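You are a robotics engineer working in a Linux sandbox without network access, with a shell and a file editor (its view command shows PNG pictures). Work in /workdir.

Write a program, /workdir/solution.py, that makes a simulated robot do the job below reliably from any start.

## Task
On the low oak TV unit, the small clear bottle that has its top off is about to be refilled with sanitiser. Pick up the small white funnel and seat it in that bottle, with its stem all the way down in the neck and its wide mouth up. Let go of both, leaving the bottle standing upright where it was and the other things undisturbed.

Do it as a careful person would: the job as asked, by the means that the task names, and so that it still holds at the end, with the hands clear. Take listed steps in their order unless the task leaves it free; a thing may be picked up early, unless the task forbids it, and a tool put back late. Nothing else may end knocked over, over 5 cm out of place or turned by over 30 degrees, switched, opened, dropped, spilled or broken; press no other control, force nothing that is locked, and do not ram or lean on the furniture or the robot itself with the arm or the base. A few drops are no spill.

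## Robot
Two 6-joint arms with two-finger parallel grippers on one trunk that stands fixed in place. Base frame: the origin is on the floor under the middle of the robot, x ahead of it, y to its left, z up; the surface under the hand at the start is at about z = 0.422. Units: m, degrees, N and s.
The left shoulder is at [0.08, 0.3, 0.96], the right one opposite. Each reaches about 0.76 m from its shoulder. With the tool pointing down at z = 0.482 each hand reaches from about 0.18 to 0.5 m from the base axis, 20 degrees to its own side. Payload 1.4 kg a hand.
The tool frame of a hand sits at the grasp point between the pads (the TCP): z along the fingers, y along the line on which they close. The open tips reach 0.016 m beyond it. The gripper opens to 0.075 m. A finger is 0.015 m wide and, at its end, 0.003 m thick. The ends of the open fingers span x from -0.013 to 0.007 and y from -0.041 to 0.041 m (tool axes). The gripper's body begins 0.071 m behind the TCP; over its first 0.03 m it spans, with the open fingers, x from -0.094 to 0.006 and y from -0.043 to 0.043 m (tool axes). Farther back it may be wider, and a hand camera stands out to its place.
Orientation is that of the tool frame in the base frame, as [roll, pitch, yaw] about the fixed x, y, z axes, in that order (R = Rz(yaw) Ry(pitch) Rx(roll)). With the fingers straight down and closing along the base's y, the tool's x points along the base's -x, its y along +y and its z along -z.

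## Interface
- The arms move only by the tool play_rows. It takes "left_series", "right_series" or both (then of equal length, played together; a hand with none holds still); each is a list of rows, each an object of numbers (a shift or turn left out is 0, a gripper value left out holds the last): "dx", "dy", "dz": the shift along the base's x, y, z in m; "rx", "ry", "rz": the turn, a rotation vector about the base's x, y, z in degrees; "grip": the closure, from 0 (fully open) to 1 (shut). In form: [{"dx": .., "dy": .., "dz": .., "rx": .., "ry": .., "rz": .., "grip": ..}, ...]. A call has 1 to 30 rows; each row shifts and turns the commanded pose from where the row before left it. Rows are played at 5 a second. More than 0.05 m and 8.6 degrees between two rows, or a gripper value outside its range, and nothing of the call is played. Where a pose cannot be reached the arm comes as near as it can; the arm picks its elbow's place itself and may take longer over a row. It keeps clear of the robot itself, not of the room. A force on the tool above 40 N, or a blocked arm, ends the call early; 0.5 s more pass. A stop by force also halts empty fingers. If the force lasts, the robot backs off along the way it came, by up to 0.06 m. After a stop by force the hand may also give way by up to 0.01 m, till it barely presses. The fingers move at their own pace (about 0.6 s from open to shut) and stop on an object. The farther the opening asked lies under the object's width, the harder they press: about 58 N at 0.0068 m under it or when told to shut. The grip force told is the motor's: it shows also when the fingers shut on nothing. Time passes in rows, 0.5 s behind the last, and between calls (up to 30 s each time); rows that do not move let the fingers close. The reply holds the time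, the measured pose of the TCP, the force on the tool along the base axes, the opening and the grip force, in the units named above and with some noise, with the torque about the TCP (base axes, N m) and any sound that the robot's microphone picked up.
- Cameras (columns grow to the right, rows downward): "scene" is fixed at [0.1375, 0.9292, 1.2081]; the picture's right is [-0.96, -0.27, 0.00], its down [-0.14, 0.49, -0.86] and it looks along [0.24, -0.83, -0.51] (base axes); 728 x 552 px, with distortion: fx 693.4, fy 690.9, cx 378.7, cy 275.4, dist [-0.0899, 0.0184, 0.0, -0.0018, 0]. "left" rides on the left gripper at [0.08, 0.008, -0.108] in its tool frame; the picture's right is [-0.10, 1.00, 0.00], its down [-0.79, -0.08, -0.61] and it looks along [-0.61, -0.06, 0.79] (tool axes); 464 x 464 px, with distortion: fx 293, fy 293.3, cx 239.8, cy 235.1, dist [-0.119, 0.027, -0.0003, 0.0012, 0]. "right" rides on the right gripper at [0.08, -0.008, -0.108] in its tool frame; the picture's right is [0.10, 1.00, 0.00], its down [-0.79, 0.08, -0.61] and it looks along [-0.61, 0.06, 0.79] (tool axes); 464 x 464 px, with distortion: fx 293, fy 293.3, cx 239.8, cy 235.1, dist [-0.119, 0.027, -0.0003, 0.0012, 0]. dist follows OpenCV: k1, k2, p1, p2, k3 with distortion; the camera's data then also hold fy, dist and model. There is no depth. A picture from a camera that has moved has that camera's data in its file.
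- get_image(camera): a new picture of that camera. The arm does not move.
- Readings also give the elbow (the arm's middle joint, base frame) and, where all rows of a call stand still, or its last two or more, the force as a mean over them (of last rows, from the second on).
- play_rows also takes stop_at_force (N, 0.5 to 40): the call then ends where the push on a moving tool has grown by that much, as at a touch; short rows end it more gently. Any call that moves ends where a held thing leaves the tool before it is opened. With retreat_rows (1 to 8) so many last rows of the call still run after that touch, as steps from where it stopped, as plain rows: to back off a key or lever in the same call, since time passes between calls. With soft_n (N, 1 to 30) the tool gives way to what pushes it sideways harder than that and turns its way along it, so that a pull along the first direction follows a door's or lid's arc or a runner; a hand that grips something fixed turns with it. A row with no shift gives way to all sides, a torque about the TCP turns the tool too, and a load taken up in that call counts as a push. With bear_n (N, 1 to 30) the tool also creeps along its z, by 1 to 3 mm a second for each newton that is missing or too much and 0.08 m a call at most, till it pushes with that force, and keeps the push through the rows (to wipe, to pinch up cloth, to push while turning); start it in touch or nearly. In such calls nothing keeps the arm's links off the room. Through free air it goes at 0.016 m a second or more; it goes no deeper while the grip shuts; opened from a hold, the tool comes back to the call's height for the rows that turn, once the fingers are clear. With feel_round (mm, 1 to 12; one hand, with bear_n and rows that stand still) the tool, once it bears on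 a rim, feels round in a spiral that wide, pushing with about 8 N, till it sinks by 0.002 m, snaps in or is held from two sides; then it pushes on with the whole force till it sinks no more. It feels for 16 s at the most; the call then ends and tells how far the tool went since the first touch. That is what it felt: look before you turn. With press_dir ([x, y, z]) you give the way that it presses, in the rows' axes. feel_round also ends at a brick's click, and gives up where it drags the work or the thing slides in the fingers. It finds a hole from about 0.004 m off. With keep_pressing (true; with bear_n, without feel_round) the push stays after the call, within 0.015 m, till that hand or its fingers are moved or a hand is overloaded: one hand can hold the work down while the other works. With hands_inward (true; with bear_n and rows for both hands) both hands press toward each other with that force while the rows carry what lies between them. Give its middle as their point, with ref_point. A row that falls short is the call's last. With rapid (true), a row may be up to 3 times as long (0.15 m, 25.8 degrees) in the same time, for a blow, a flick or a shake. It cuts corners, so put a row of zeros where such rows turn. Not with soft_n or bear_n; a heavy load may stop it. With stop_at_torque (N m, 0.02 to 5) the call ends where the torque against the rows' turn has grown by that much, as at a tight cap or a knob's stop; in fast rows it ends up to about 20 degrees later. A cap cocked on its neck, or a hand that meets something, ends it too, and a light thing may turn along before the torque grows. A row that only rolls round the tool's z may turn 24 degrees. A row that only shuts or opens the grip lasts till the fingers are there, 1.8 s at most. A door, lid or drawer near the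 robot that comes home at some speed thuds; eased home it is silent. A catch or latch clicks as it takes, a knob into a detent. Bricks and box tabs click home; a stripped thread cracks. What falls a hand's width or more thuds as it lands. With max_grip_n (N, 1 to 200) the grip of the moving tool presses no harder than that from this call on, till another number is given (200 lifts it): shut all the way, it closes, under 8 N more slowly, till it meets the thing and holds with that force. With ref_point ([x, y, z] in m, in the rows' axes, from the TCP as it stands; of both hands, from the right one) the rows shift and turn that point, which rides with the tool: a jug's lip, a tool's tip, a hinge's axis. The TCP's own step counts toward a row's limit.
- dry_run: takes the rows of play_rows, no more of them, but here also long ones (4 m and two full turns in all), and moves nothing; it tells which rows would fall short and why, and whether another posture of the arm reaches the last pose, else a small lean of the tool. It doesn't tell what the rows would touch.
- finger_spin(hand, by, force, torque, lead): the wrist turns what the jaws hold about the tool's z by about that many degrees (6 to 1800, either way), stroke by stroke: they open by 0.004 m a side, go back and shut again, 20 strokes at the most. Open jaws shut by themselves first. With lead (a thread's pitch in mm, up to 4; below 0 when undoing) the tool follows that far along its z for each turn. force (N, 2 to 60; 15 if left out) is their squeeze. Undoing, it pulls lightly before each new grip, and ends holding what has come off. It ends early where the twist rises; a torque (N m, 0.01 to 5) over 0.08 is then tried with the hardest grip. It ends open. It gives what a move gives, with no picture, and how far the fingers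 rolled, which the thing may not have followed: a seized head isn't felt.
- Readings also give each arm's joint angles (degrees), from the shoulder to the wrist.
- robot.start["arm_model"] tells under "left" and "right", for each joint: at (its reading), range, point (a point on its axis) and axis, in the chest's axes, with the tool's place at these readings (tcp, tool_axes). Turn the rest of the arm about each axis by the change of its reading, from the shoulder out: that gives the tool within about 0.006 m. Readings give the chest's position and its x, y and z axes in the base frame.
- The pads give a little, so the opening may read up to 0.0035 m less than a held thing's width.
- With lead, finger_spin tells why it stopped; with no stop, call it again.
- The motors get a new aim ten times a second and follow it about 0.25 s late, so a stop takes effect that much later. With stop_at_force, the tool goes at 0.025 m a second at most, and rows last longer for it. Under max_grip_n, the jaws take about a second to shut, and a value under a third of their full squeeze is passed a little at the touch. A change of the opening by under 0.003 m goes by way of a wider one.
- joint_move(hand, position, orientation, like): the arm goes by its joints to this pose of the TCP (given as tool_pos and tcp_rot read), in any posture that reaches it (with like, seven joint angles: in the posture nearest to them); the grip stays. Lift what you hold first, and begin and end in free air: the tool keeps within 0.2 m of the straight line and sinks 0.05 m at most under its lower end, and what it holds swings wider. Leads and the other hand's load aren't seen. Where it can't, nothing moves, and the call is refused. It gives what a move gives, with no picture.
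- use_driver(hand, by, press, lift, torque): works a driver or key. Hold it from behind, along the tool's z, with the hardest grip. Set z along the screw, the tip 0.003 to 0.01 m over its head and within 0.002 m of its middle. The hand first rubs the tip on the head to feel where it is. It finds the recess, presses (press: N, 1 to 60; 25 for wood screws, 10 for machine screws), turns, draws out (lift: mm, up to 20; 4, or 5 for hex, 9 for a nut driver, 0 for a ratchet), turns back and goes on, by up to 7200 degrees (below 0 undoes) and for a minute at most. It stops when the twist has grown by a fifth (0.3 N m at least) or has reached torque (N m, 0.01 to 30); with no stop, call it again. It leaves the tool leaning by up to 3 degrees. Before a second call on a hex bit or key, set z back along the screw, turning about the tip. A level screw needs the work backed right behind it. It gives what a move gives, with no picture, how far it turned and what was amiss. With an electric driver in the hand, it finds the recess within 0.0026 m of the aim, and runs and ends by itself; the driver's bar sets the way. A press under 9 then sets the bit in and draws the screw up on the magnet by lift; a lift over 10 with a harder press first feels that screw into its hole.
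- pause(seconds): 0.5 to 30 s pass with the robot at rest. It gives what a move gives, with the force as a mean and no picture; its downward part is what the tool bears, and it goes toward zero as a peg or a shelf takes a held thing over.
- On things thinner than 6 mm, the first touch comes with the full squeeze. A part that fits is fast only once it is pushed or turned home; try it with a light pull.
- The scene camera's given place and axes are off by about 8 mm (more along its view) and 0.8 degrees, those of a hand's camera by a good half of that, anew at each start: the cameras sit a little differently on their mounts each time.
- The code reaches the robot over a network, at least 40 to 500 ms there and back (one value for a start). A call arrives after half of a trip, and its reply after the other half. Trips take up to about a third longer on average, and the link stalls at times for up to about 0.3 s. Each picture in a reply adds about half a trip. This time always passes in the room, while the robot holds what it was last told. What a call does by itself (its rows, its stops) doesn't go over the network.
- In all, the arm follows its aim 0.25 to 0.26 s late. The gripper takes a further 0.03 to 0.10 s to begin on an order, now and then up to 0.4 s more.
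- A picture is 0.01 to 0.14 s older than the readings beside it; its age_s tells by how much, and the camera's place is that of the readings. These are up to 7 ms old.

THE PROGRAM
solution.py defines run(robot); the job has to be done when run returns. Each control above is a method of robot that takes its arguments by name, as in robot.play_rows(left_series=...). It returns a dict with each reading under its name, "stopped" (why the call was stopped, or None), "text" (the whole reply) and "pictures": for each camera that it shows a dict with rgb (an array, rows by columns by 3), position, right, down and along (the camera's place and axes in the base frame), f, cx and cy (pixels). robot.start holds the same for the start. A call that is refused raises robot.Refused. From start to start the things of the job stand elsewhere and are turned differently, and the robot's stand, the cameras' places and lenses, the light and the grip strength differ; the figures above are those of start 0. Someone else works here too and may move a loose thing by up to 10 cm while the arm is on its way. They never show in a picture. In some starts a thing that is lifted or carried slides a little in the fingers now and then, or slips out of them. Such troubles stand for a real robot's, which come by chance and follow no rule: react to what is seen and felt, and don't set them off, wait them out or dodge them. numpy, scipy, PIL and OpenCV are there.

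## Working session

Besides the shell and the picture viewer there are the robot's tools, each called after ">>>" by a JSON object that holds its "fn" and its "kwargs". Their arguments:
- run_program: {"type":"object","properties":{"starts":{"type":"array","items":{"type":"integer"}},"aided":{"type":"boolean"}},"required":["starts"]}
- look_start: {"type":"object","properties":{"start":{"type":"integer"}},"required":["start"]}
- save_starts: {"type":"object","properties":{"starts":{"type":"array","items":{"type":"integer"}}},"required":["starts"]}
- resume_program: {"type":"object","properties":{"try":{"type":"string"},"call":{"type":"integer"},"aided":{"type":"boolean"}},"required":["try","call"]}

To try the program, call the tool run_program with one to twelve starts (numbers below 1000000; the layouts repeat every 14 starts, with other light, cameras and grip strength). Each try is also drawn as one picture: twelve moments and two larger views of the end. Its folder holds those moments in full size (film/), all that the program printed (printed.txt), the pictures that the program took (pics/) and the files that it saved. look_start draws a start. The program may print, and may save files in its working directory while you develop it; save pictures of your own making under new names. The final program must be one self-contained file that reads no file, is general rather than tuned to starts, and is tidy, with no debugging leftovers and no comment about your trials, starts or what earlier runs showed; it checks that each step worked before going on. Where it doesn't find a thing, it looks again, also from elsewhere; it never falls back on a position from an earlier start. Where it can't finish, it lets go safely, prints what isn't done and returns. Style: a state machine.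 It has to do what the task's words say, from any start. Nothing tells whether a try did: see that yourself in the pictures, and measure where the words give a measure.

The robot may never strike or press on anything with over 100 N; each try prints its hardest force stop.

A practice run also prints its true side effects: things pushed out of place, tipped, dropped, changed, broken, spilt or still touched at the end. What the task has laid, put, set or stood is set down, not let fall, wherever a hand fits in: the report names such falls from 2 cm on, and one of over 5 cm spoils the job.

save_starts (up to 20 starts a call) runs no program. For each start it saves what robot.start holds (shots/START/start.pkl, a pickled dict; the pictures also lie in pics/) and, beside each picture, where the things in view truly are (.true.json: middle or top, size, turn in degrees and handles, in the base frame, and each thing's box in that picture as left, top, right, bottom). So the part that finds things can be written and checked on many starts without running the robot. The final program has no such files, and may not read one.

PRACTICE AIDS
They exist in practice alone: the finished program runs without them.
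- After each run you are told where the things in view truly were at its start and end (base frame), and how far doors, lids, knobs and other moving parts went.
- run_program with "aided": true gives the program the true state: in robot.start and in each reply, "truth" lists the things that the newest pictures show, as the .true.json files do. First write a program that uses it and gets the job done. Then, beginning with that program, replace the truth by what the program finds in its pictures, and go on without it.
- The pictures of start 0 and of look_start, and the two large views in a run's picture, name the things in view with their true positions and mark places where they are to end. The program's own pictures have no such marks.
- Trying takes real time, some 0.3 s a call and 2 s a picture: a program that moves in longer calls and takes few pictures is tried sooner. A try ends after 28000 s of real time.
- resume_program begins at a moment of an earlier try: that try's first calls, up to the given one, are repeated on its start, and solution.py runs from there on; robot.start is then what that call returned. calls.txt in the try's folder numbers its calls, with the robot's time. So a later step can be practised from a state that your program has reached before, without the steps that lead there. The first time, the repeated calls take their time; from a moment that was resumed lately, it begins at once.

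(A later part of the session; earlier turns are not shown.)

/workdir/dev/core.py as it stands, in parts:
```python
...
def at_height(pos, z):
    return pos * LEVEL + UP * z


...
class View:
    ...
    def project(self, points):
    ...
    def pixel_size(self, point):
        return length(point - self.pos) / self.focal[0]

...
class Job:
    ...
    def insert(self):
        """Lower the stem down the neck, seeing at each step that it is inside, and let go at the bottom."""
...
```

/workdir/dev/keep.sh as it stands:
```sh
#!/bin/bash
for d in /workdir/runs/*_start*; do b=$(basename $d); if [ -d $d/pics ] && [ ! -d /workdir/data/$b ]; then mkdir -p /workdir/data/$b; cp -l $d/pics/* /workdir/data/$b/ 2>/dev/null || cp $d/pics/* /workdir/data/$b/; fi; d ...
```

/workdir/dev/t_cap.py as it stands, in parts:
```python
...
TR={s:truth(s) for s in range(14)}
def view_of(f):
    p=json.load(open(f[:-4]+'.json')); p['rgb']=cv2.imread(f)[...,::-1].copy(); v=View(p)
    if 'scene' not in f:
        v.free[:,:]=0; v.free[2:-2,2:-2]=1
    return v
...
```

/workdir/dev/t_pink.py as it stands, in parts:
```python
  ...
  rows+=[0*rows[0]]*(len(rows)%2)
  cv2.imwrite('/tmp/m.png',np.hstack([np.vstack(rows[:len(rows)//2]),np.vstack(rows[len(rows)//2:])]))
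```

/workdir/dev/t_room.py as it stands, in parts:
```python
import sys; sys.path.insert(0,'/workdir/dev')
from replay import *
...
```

>>> {"fn": "run_program", "kwargs": {"starts": [148,149,150,151,152,153,154,155,156,157,158,159]}}

```text
start 148: the program ran to its end; ended at 142 s after 77 calls; force stops 0; side effects: none; picture: runs/061_start148/film.png
truly, at the start (base frame, m): small funnel middle [0.423, -0.023, 0.445], turned -144.0 degrees; small white-topped spray bottle middle [0.557, -0.091, 0.467], turned -59.0 degrees; large black pump head middle [0.373, -0.193, 0.654], slid to -0.0 (shut 0.0, open 0.014); large black pump top middle [0.37, -0.199, 0.531], turned 165.0 degrees; large black-topped pump bottle middle [0.37, -0.199, 0.52], turned 165.0 degrees; small pink pump middle [0.529, -0.04, 0.533], slid to -0.0 (shut 0.0, open 0.006); pink spray button middle [0.587, 0.022, 0.533], slid to -0.0 (shut 0.0, open 0.005); clear spray cover middle [0.587, 0.022, 0.529], turned -35.0 degrees; pink pump top middle [0.525, -0.037, 0.474], turned -41.0 degrees; pink spray top middle [0.587, 0.022, 0.475], turned -35.0 degrees; small pink-topped lotion bottle middle [0.525, -0.037, 0.467], turned -41.0 degrees; small pink-topped spray bottle middle [0.587, 0.022, 0.467], turned -35.0 degrees; white spray button middle [0.69, 0.057, 0.432], slid to -0.0 (shut 0.0, open 0.005); clear spray cover middle [0.693, 0.054, 0.432], turned -135.0 degrees; white spray top middle [0.73, 0.015, 0.436], turned -135.0 degrees
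truly, at the end (base frame, m): small funnel middle [0.557, -0.091, 0.515], turned -81.0 degrees; small white-topped spray bottle middle [0.557, -0.091, 0.467], turned -58.0 degrees; large black pump head middle [0.373, -0.193, 0.654], slid to -0.0 (shut 0.0, open 0.014); large black pump top middle [0.37, -0.199, 0.531], turned 165.0 degrees; large black-topped pump bottle middle [0.37, -0.199, 0.52], turned 165.0 degrees; small pink pump middle [0.529, -0.04, 0.533], slid to -0.0 (shut 0.0, open 0.006)
truly, parts that move: large black pump head slides from 0 (shut) to 14 (open) mm: -0 at the start, -0 to -0 on the way, -0 at the end; small pink pump slides from 0 (shut) to 6 (open) mm: -0 at the start, -0 to -0 on the way, -0 at the end; pink spray button slides from 0 (shut) to 5 (open) mm: -0 at the start, -0 to -0 on the way, -0 at the end; white spray button slides from 0 (shut) to 5 (open) mm: -0 at the start, -0 to -0 on the way, -0 at the end
Done: the funnel is seated in the bottle.

start 149: the program ran to its end; ended at 202 s after 89 calls; force stops 0; side effects: none; picture: runs/061_start149/film.png
truly, at the start (base frame, m): small funnel middle [0.56, 0.16, 0.445], turned -67.0 degrees; small white-topped spray bottle middle [0.477, 0.087, 0.467], turned 123.0 degrees; large black pump head middle [0.444, -0.123, 0.654], slid to -0.0 (shut 0.0, open 0.014); large black pump top middle [0.441, -0.128, 0.531], turned 165.0 degrees; large black-topped pump bottle middle [0.441, -0.128, 0.52], turned 165.0 degrees; small pink pump middle [0.6, 0.031, 0.533], slid to -0.0 (shut 0.0, open 0.006); pink pump top middle [0.596, 0.034, 0.474], turned -41.0 degrees; pink spray button middle [0.658, 0.092, 0.533], slid to -0.0 (shut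 0.0, open 0.005); clear spray cover middle [0.658, 0.092, 0.529], turned -35.0 degrees; pink spray top middle [0.658, 0.092, 0.475], turned -35.0 degrees; small pink-topped lotion bottle middle [0.596, 0.034, 0.467], turned -41.0 degrees; small pink-topped spray bottle middle [0.658, 0.092, 0.467], turned -35.0 degrees
truly, at the end (base frame, m): small funnel middle [0.478, 0.087, 0.515], turned -96.0 degrees; small white-topped spray bottle middle [0.478, 0.087, 0.467], turned 123.0 degrees; large black pump head middle [0.444, -0.123, 0.654], slid to -0.0 (shut 0.0, open 0.014); large black pump top middle [0.441, -0.128, 0.531], turned 165.0 degrees; large black-topped pump bottle middle [0.441, -0.128, 0.52], turned 165.0 degrees
truly, parts that move: large black pump head slides from 0 (shut) to 14 (open) mm: -0 at the start, -0 to -0 on the way, -0 at the end; small pink pump slides from 0 (shut) to 6 (open) mm: -0 at the start, -0 to -0 on the way, -0 at the end; pink spray button slides from 0 (shut) to 5 (open) mm: -0 at the start, -0 to -0 on the way, -0 at the end; white spray button slides from 0 (shut) to 5 (open) mm: -0 at the start, -0 to -0 on the way, -0 at the end
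Done: the funnel is seated in the bottle.

start 150: the program ran to its end; ended at 390 s after 137 calls; force stops 0; side effects: none; picture: runs/061_start150/film.png
truly, at the start (base frame, m): small funnel middle [0.545, 0.07, 0.445], turned 173.0 degrees; small white-topped spray bottle middle [0.452, -0.163, 0.467], turned 140.0 degrees; large black pump head middle [0.409, -0.229, 0.654], slid to -0.0 (shut 0.0, open 0.014); large black pump top middle [0.405, -0.234, 0.531], turned 165.0 degrees; large black-topped pump bottle middle [0.405, -0.234, 0.52], turned 165.0 degrees; small pink pump middle [0.565, -0.075, 0.533], slid to -0.0 (shut 0.0, open 0.006); pink pump top middle [0.561, -0.072, 0.474], turned -41.0 degrees; pink spray button middle [0.623, -0.014, 0.533], slid to -0.0 (shut 0.0, open 0.005); clear spray cover middle [0.623, -0.014, 0.529], turned -35.0 degrees; small pink-topped lotion bottle middle [0.561, -0.072, 0.467], turned -41.0 degrees; pink spray top middle [0.623, -0.014, 0.475], turned -35.0 degrees; small pink-topped spray bottle middle [0.623, -0.014, 0.467], turned -35.0 degrees
truly, at the end (base frame, m): small funnel middle [0.452, -0.164, 0.515], turned 155.0 degrees; small white-topped spray bottle middle [0.452, -0.164, 0.467], turned 140.0 degrees; large black pump head middle [0.409, -0.229, 0.654], slid to -0.0 (shut 0.0, open 0.014); large black pump top middle [0.405, -0.234, 0.531], turned 165.0 degrees; large black-topped pump bottle middle [0.405, -0.234, 0.52], turned 165.0 degrees; small pink pump middle [0.565, -0.075, 0.533], slid to -0.0 (shut 0.0, open 0.006)
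truly, parts that move: large black pump head slides from 0 (shut) to 14 (open) mm: -0 at the start, -0 to -0 on the way, -0 at the end; small pink pump slides from 0 (shut) to 6 (open) mm: -0 at the start, -0 to -0 on the way, -0 at the end; pink spray button slides from 0 (shut) to 5 (open) mm: -0 at the start, -0 to -0 on the way, -0 at the end; white spray button slides from 0 (shut) to 5 (open) mm: -0 at the start, -0 to -0 on the way, -0 at the end
Done: the funnel is seated in the bottle.

start 151: the program ran to its end; ended at 183 s after 89 calls; force stops 0; side effects: none; picture: runs/061_start151/film.png
truly, at the start (base frame, m): small funnel middle [0.426, 0.028, 0.445], turned -70.0 degrees; small white-topped spray bottle middle [0.626, -0.129, 0.467], turned -176.0 degrees; large black pump head middle [0.409, -0.158, 0.654], slid to -0.0 (shut 0.0, open 0.014); large black pump top middle [0.405, -0.163, 0.531], turned 165.0 degrees; large black-topped pump bottle middle [0.405, -0.163, 0.52], turned 165.0 degrees; small pink pump middle [0.565, -0.005, 0.533], slid to -0.0 (shut 0.0, open 0.006); pink spray button middle [0.623, 0.057, 0.533], slid to -0.0 (shut 0.0, open 0.005); clear spray cover middle [0.623, 0.057, 0.529], turned -35.0 degrees; pink pump top middle [0.561, -0.001, 0.474], turned -41.0 degrees; pink spray top middle [0.623, 0.057, 0.475], turned -35.0 degrees; small pink-topped lotion bottle middle [0.561, -0.001, 0.467], turned -41.0 degrees; small pink-topped spray bottle middle [0.623, 0.057, 0.467], turned -35.0 degrees
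truly, at the end (base frame, m): small funnel middle [0.626, -0.129, 0.515], turned -111.0 degrees; small white-topped spray bottle middle [0.626, -0.129, 0.467], turned -176.0 degrees; large black pump head middle [0.409, -0.158, 0.654], slid to -0.0 (shut 0.0, open 0.014); large black pump top middle [0.405, -0.163, 0.531], turned 165.0 degrees; large black-topped pump bottle middle [0.405, -0.163, 0.52], turned 165.0 degrees
truly, parts that move: large black pump head slides from 0 (shut) to 14 (open) mm: -0 at the start, -0 to -0 on the way, -0 at the end; small pink pump slides from 0 (shut) to 6 (open) mm: -0 at the start, -0 to -0 on the way, -0 at the end; pink spray button slides from 0 (shut) to 5 (open) mm: -0 at the start, -0 to -0 on the way, -0 at the end; white spray button slides from 0 (shut) to 5 (open) mm: -0 at the start, -0 to -0 on the way, -0 at the end
Done: the funnel is seated in the bottle.

start 152: the program ran to its end; ended at 191 s after 106 calls; force stops 0; side effects: none; picture: runs/061_start152/film.png
truly, at the start (base frame, m): small funnel middle [0.412, 0.025, 0.445], turned 106.0 degrees; small white-topped spray bottle middle [0.33, -0.032, 0.467], turned -47.0 degrees; large black pump head middle [0.373, -0.193, 0.654], slid to -0.0 (shut 0.0, open 0.014); large black pump top middle [0.37, -0.199, 0.531], turned 165.0 degrees; large black-topped pump bottle middle [0.37, -0.199, 0.52], turned 165.0 degrees; small pink pump middle [0.529, -0.04, 0.533], slid to -0.0 (shut 0.0, open 0.006); pink spray button middle [0.587, 0.022, 0.533], slid to -0.0 (shut 0.0, open 0.005); clear spray cover middle [0.587, 0.022, 0.529], turned -35.0 degrees; pink pump top middle [0.525, -0.037, 0.474], turned -41.0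 degrees; pink spray top middle [0.587, 0.022, 0.475], turned -35.0 degrees; small pink-topped lotion bottle middle [0.525, -0.037, 0.467], turned -41.0 degrees; small pink-topped spray bottle middle [0.587, 0.022, 0.467], turned -35.0 degrees
truly, at the end (base frame, m): small funnel middle [0.33, -0.032, 0.515], turned 125.0 degrees; small white-topped spray bottle middle [0.331, -0.032, 0.467], turned -46.0 degrees; large black pump head middle [0.373, -0.193, 0.654], slid to -0.0 (shut 0.0, open 0.014); large black pump top middle [0.37, -0.199, 0.531], turned 165.0 degrees; large black-topped pump bottle middle [0.37, -0.199, 0.52], turned 165.0 degrees; small pink pump middle [0.529, -0.04, 0.533], slid to -0.0 (shut 0.0, open 0.006)
truly, parts that move: large black pump head slides from 0 (shut) to 14 (open) mm: -0 at the start, -0 to -0 on the way, -0 at the end; small pink pump slides from 0 (shut) to 6 (open) mm: -0 at the start, -0 to -0 on the way, -0 at the end; pink spray button slides from 0 (shut) to 5 (open) mm: -0 at the start, -0 to -0 on the way, -0 at the end; white spray button slides from 0 (shut) to 5 (open) mm: -0 at the start, -0 to -0 on the way, -0 at the end
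Done: the funnel is seated in the bottle.

start 153: the program ran to its end; ended at 153 s after 83 calls; force stops 0; side effects: none; picture: runs/061_start153/film.png
truly, at the start (base frame, m): small funnel middle [0.504, 0.022, 0.445], turned 142.0 degrees; small white-topped spray bottle middle [0.639, -0.097, 0.467], turned -24.0 degrees; large black pump head middle [0.444, -0.193, 0.654], slid to -0.0 (shut 0.0, open 0.014); large black pump top middle [0.441, -0.199, 0.531], turned 165.0 degrees; large black-topped pump bottle middle [0.441, -0.199, 0.52], turned 165.0 degrees; small pink pump middle [0.6, -0.04, 0.533], slid to -0.0 (shut 0.0, open 0.006); pink pump top middle [0.596, -0.037, 0.474], turned -41.0 degrees; small pink-topped lotion bottle middle [0.596, -0.037, 0.467], turned -41.0 degrees; pink spray button middle [0.658, 0.022, 0.533], slid to -0.0 (shut 0.0, open 0.005); clear spray cover middle [0.658, 0.022, 0.529], turned -35.0 degrees; pink spray top middle [0.658, 0.022, 0.475], turned -35.0 degrees; small pink-topped spray bottle middle [0.658, 0.022, 0.467], turned -35.0 degrees
truly, at the end (base frame, m): small funnel middle [0.639, -0.097, 0.515], turned 138.0 degrees; small white-topped spray bottle middle [0.639, -0.097, 0.467], turned -25.0 degrees; large black pump head middle [0.444, -0.193, 0.654], slid to -0.0 (shut 0.0, open 0.014); large black pump top middle [0.441, -0.199, 0.531], turned 165.0 degrees; large black-topped pump bottle middle [0.441, -0.199, 0.52], turned 165.0 degrees
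truly, parts that move: large black pump head slides from 0 (shut) to 14 (open) mm: -0 at the start, -0 to -0 on the way, -0 at the end; small pink pump slides from 0 (shut) to 6 (open) mm: -0 at the start, -0 to -0 on the way, -0 at the end; pink spray button slides from 0 (shut) to 5 (open) mm: -0 at the start, -0 to -0 on the way, -0 at the end; white spray button slides from 0 (shut) to 5 (open) mm: -0 at the start, -0 to -0 on the way, -0 at the end
Done: the funnel is seated in the bottle.

start 154: the program ran to its end; ended at 120 s after 61 calls; force stops 0; side effects: none; picture: runs/061_start154/film.png
truly, at the start (base frame, m): small funnel middle [0.536, 0.137, 0.445], turned -7.0 degrees; small white-topped spray bottle middle [0.486, -0.017, 0.467], turned -60.0 degrees; large black pump head middle [0.409, -0.158, 0.654], slid to -0.0 (shut 0.0, open 0.014); large black pump top middle [0.405, -0.163, 0.531], turned 165.0 degrees; large black-topped pump bottle middle [0.405, -0.163, 0.52], turned 165.0 degrees; small pink pump middle [0.565, -0.005, 0.533], slid to -0.0 (shut 0.0, open 0.006); pink spray top middle [0.623, 0.057, 0.475], turned -35.0 degrees; pink pump top middle [0.561, -0.001, 0.474], turned -41.0 degrees; small pink-topped spray bottle middle [0.623, 0.057, 0.467], turned -35.0 degrees; small pink-topped lotion bottle middle [0.561, -0.001, 0.467], turned -41.0 degrees
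truly, at the end (base frame, m): small funnel middle [0.486, -0.017, 0.515], turned -15.0 degrees; small white-topped spray bottle middle [0.486, -0.017, 0.467], turned -60.0 degrees; large black pump head middle [0.409, -0.158, 0.654], slid to -0.0 (shut 0.0, open 0.014); large black pump top middle [0.405, -0.163, 0.531], turned 165.0 degrees; large black-topped pump bottle middle [0.405, -0.163, 0.52], turned 165.0 degrees
truly, parts that move: large black pump head slides from 0 (shut) to 14 (open) mm: -0 at the start, -0 to -0 on the way, -0 at the end; small pink pump slides from 0 (shut) to 6 (open) mm: -0 at the start, -0 to -0 on the way, -0 at the end; pink spray button slides from 0 (shut) to 5 (open) mm: -0 at the start, -0 to -0 on the way, -0 at the end; white spray button slides from 0 (shut) to 5 (open) mm: -0 at the start, -0 to -0 on the way, -0 at the end
Done: the funnel is seated in the bottle.

start 155: the program ran to its end; ended at 131 s after 61 calls; force stops 0; side effects: none; picture: runs/061_start155/film.png
truly, at the start (base frame, m): small funnel middle [0.474, 0.052, 0.445], turned 33.0 degrees; small white-topped spray bottle middle [0.354, -0.067, 0.467], turned 18.0 degrees; large black pump head middle [0.409, -0.158, 0.654], slid to -0.0 (shut 0.0, open 0.014); large black pump top middle [0.405, -0.163, 0.531], turned 165.0 degrees; large black-topped pump bottle middle [0.405, -0.163, 0.52], turned 165.0 degrees; small pink pump middle [0.565, -0.005, 0.533], slid to -0.0 (shut 0.0, open 0.006); pink pump top middle [0.561, -0.001, 0.474], turned -41.0 degrees; small pink-topped lotion bottle middle [0.561, -0.001, 0.467], turned -41.0 degrees; pink spray button middle [0.623, 0.057, 0.533], slid to -0.0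 (shut 0.0, open 0.005); clear spray cover middle [0.623, 0.057, 0.529], turned -35.0 degrees; pink spray top middle [0.623, 0.057, 0.475], turned -35.0 degrees; small pink-topped spray bottle middle [0.623, 0.057, 0.467], turned -35.0 degrees
truly, at the end (base frame, m): small funnel middle [0.354, -0.067, 0.515], turned 3.0 degrees; small white-topped spray bottle middle [0.354, -0.067, 0.467], turned 18.0 degrees; large black pump head middle [0.409, -0.158, 0.654], slid to -0.0 (shut 0.0, open 0.014); large black pump top middle [0.405, -0.163, 0.531], turned 165.0 degrees; large black-topped pump bottle middle [0.405, -0.163, 0.52], turned 165.0 degrees
truly, parts that move: large black pump head slides from 0 (shut) to 14 (open) mm: -0 at the start, -0 to -0 on the way, -0 at the end; small pink pump slides from 0 (shut) to 6 (open) mm: -0 at the start, -0 to -0 on the way, -0 at the end; pink spray button slides from 0 (shut) to 5 (open) mm: -0 at the start, -0 to -0 on the way, -0 at the end; white spray button slides from 0 (shut) to 5 (open) mm: -0 at the start, -0 to -0 on the way, -0 at the end
Done: the funnel is seated in the bottle.

start 156: the program ran to its end; ended at 367 s after 158 calls; force stops 0; side effects: none; picture: runs/061_start156/film.png
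truly, at the start (base frame, m): small funnel middle [0.53, 0.112, 0.445], turned 147.0 degrees; small white-topped spray bottle middle [0.621, -0.085, 0.467], turned 98.0 degrees; large black pump head middle [0.409, -0.158, 0.654], slid to -0.0 (shut 0.0, open 0.014); large black pump top middle [0.405, -0.163, 0.531], turned 165.0 degrees; large black-topped pump bottle middle [0.405, -0.163, 0.52], turned 165.0 degrees; small pink pump middle [0.565, -0.005, 0.533], slid to -0.0 (shut 0.0, open 0.006); pink pump top middle [0.561, -0.001, 0.474], turned -41.0 degrees; pink spray button middle [0.623, 0.057, 0.533], slid to -0.0 (shut 0.0, open 0.005); clear spray cover middle [0.623, 0.057, 0.529], turned -35.0 degrees; small pink-topped lotion bottle middle [0.561, -0.001, 0.467], turned -41.0 degrees; pink spray top middle [0.623, 0.057, 0.475], turned -35.0 degrees; small pink-topped spray bottle middle [0.623, 0.057, 0.467], turned -35.0 degrees
truly, at the end (base frame, m): small funnel middle [0.621, -0.085, 0.515], turned 130.0 degrees; small white-topped spray bottle middle [0.621, -0.085, 0.467], turned 98.0 degrees; large black pump head middle [0.409, -0.158, 0.654], slid to -0.0 (shut 0.0, open 0.014); large black pump top middle [0.405, -0.163, 0.531], turned 165.0 degrees; large black-topped pump bottle middle [0.405, -0.163, 0.52], turned 165.0 degrees
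truly, parts that move: large black pump head slides from 0 (shut) to 14 (open) mm: -0 at the start, -0 to -0 on the way, -0 at the end; small pink pump slides from 0 (shut) to 6 (open) mm: -0 at the start, -0 to -0 on the way, -0 at the end; pink spray button slides from 0 (shut) to 5 (open) mm: -0 at the start, -0 to -0 on the way, -0 at the end; white spray button slides from 0 (shut) to 5 (open) mm: -0 at the start, -0 to -0 on the way, -0 at the end
Done: the funnel is seated in the bottle.

start 157: the program ran to its end; ended at 165 s after 84 calls; force stops 0; side effects: none; picture: runs/061_start157/film.png
truly, at the start (base frame, m): small funnel middle [0.511, -0.025, 0.445], turned -47.0 degrees; small white-topped spray bottle middle [0.435, 0.063, 0.467], turned -90.0 degrees; large black pump head middle [0.409, -0.158, 0.654], slid to -0.0 (shut 0.0, open 0.014); large black pump top middle [0.405, -0.163, 0.531], turned 165.0 degrees; large black-topped pump bottle middle [0.405, -0.163, 0.52], turned 165.0 degrees; small pink pump middle [0.565, -0.005, 0.533], slid to -0.0 (shut 0.0, open 0.006); pink spray button middle [0.623, 0.057, 0.533], slid to -0.0 (shut 0.0, open 0.005); clear spray cover middle [0.623, 0.057, 0.529], turned -35.0 degrees; pink pump top middle [0.561, -0.001, 0.474], turned -41.0 degrees; pink spray top middle [0.623, 0.057, 0.475], turned -35.0 degrees; small pink-topped lotion bottle middle [0.561, -0.001, 0.467], turned -41.0 degrees; small pink-topped spray bottle middle [0.623, 0.057, 0.467], turned -35.0 degrees; white spray button middle [0.725, 0.092, 0.432], slid to -0.0 (shut 0.0, open 0.005); clear spray cover middle [0.728, 0.089, 0.432], turned -135.0 degrees
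truly, at the end (base frame, m): small funnel middle [0.435, 0.063, 0.515], turned 4.0 degrees; small white-topped spray bottle middle [0.435, 0.063, 0.467], turned -89.0 degrees; large black pump head middle [0.409, -0.158, 0.654], slid to -0.0 (shut 0.0, open 0.014); large black pump top middle [0.405, -0.163, 0.531], turned 165.0 degrees; large black-topped pump bottle middle [0.405, -0.163, 0.52], turned 165.0 degrees
truly, parts that move: large black pump head slides from 0 (shut) to 14 (open) mm: -0 at the start, -0 to -0 on the way, -0 at the end; small pink pump slides from 0 (shut) to 6 (open) mm: -0 at the start, -0 to -0 on the way, -0 at the end; pink spray button slides from 0 (shut) to 5 (open) mm: -0 at the start, -0 to -0 on the way, -0 at the end; white spray button slides from 0 (shut) to 5 (open) mm: -0 at the start, -0 to -0 on the way, -0 at the end
Done: the funnel is seated in the bottle.

start 158: the program ran to its end; ended at 294 s after 122 calls; force stops 0; side effects: none; picture: runs/061_start158/film.png
truly, at the start (base frame, m): small funnel middle [0.589, 0.19, 0.445], turned -132.0 degrees; small white-topped spray bottle middle [0.453, -0.035, 0.467], turned -133.0 degrees; large black pump head middle [0.409, -0.158, 0.654], slid to -0.0 (shut 0.0, open 0.014); large black pump top middle [0.405, -0.163, 0.531], turned 165.0 degrees; large black-topped pump bottle middle [0.405, -0.163, 0.52], turned 165.0 degrees; small pink pump middle [0.565, -0.005, 0.533], slid to -0.0 (shut 0.0, open 0.006); pink pump top middle [0.561, -0.001, 0.474], turned -41.0 degrees; pink spray button middle [0.623, 0.057, 0.533], slid to -0.0 (shut 0.0, open 0.005); clear spray cover middle [0.623, 0.057, 0.529], turned -35.0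 degrees; small pink-topped lotion bottle middle [0.561, -0.001, 0.467], turned -41.0 degrees; pink spray top middle [0.623, 0.057, 0.475], turned -35.0 degrees; small pink-topped spray bottle middle [0.623, 0.057, 0.467], turned -35.0 degrees
truly, at the end (base frame, m): small funnel middle [0.453, -0.035, 0.515], turned -149.0 degrees; small white-topped spray bottle middle [0.453, -0.035, 0.467], turned -133.0 degrees; large black pump head middle [0.409, -0.158, 0.654], slid to -0.0 (shut 0.0, open 0.014); large black pump top middle [0.405, -0.163, 0.531], turned 165.0 degrees; large black-topped pump bottle middle [0.405, -0.163, 0.52], turned 165.0 degrees
truly, parts that move: large black pump head slides from 0 (shut) to 14 (open) mm: -0 at the start, -0 to -0 on the way, -0 at the end; small pink pump slides from 0 (shut) to 6 (open) mm: -0 at the start, -0 to -0 on the way, -0 at the end; pink spray button slides from 0 (shut) to 5 (open) mm: -0 at the start, -0 to -0 on the way, -0 at the end; white spray button slides from 0 (shut) to 5 (open) mm: -0 at the start, -0 to -0 on the way, -0 at the end
Done: the funnel is seated in the bottle.

start 159: the program ran to its end; ended at 155 s after 73 calls; force stops 0; side effects: none; picture: runs/061_start159/film.png
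truly, at the start (base frame, m): small funnel middle [0.444, 0.035, 0.445], turned 91.0 degrees; small white-topped spray bottle middle [0.541, -0.094, 0.467], turned 49.0 degrees; large black pump head middle [0.373, -0.193, 0.654], slid to -0.0 (shut 0.0, open 0.014); large black pump top middle [0.37, -0.199, 0.531], turned 165.0 degrees; large black-topped pump bottle middle [0.37, -0.199, 0.52], turned 165.0 degrees; small pink pump middle [0.529, -0.04, 0.533], slid to -0.0 (shut 0.0, open 0.006); pink pump top middle [0.525, -0.037, 0.474], turned -41.0 degrees; small pink-topped lotion bottle middle [0.525, -0.037, 0.467], turned -41.0 degrees; pink spray button middle [0.587, 0.022, 0.533], slid to -0.0 (shut 0.0, open 0.005); clear spray cover middle [0.587, 0.022, 0.529], turned -35.0 degrees; pink spray top middle [0.587, 0.022, 0.475], turned -35.0 degrees; small pink-topped spray bottle middle [0.587, 0.022, 0.467], turned -35.0 degrees
truly, at the end (base frame, m): small funnel middle [0.541, -0.094, 0.515], turned 157.0 degrees; small white-topped spray bottle middle [0.541, -0.094, 0.467], turned 49.0 degrees; large black pump head middle [0.373, -0.193, 0.654], slid to -0.0 (shut 0.0, open 0.014); large black pump top middle [0.37, -0.199, 0.531], turned 165.0 degrees; large black-topped pump bottle middle [0.37, -0.199, 0.52], turned 165.0 degrees; small pink pump middle [0.529, -0.04, 0.533], slid to -0.0 (shut 0.0, open 0.006)
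truly, parts that move: large black pump head slides from 0 (shut) to 14 (open) mm: -0 at the start, -0 to -0 on the way, -0 at the end; small pink pump slides from 0 (shut) to 6 (open) mm: -0 at the start, -0 to -0 on the way, -0 at the end; pink spray button slides from 0 (shut) to 5 (open) mm: -0 at the start, -0 to -0 on the way, -0 at the end; white spray button slides from 0 (shut) to 5 (open) mm: -0 at the start, -0 to -0 on the way, -0 at the end
Done: the funnel is seated in the bottle.
```

```bash
cd /workdir; bash dev/keep.sh >/dev/null 2>&1; head -5 runs/061_start150/calls.txt | cut -c1-200; grep -il "left the tool\|thud\|stopped\|out of reach" runs/061_*/calls.txt; cat > dev/ends.py <<'E'
import sys,glob,json,cv2,numpy as np
sys.path.insert(0,'/workdir/dev')
from t_cap import view_of,TR
from core import *
ims=[]
for d in sorted(glob.glob(f'/workdir/data/{sys.argv[1]}_start*')):
    s=int(d.split('start')[1]); f=sorted(glob.glob(d+'/*.png'),key=lambda f:int(f.split('/')[-1].split('_')[0]))[-1]; v=view_of(f)
    p=at_height(TR[s%14]['open'],.49); c=v.project(p); h=.085/v.pixel_size(p); k=-130/h
    im=cv2.warpAffine(cv2.imread(f),np.array([[k,0,130-k*c[0]],[0,k,130-k*c[1]]]),(260,260),flags=cv2.INTER_CUBIC); cv2.putText(im,str(s),(3,16),0,.55,(0,255,255),2); ims.append(im)
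cv2.imwrite('/tmp/m.png',np.vstack([np.hstack(ims[i:i+6]) for i in range(0,12,6)]))
E
cd dev; python3 ends.py 061
```

```text
1 1.0 s joint_move
2 4.0 s play_rows
3 4.4 s get_image
4 6.2 s joint_move
5 9.5 s play_rows
```

View /tmp/m.png

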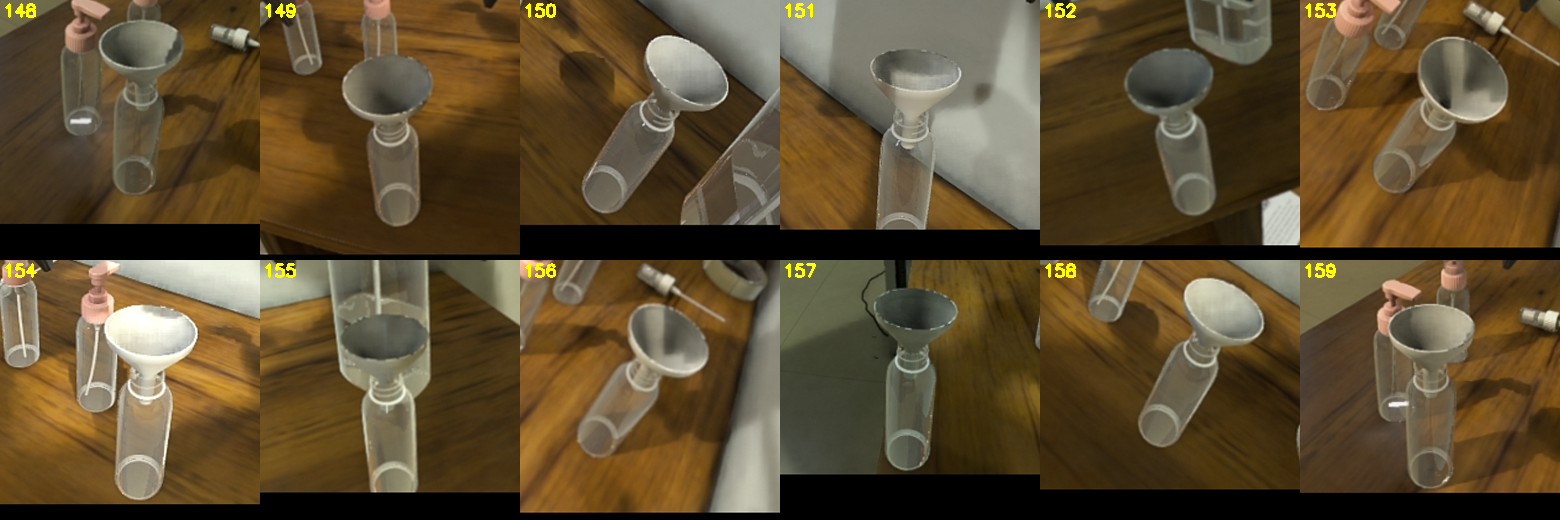

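```bash
cd /workdir; cmp solution.py dev/old/final_v6.py && echo same; wc -l solution.py; df -h /workdir | tail -1
```

```text
same
1664 solution.py
/dev/vda        252G  8.7G   73G  11% /
```

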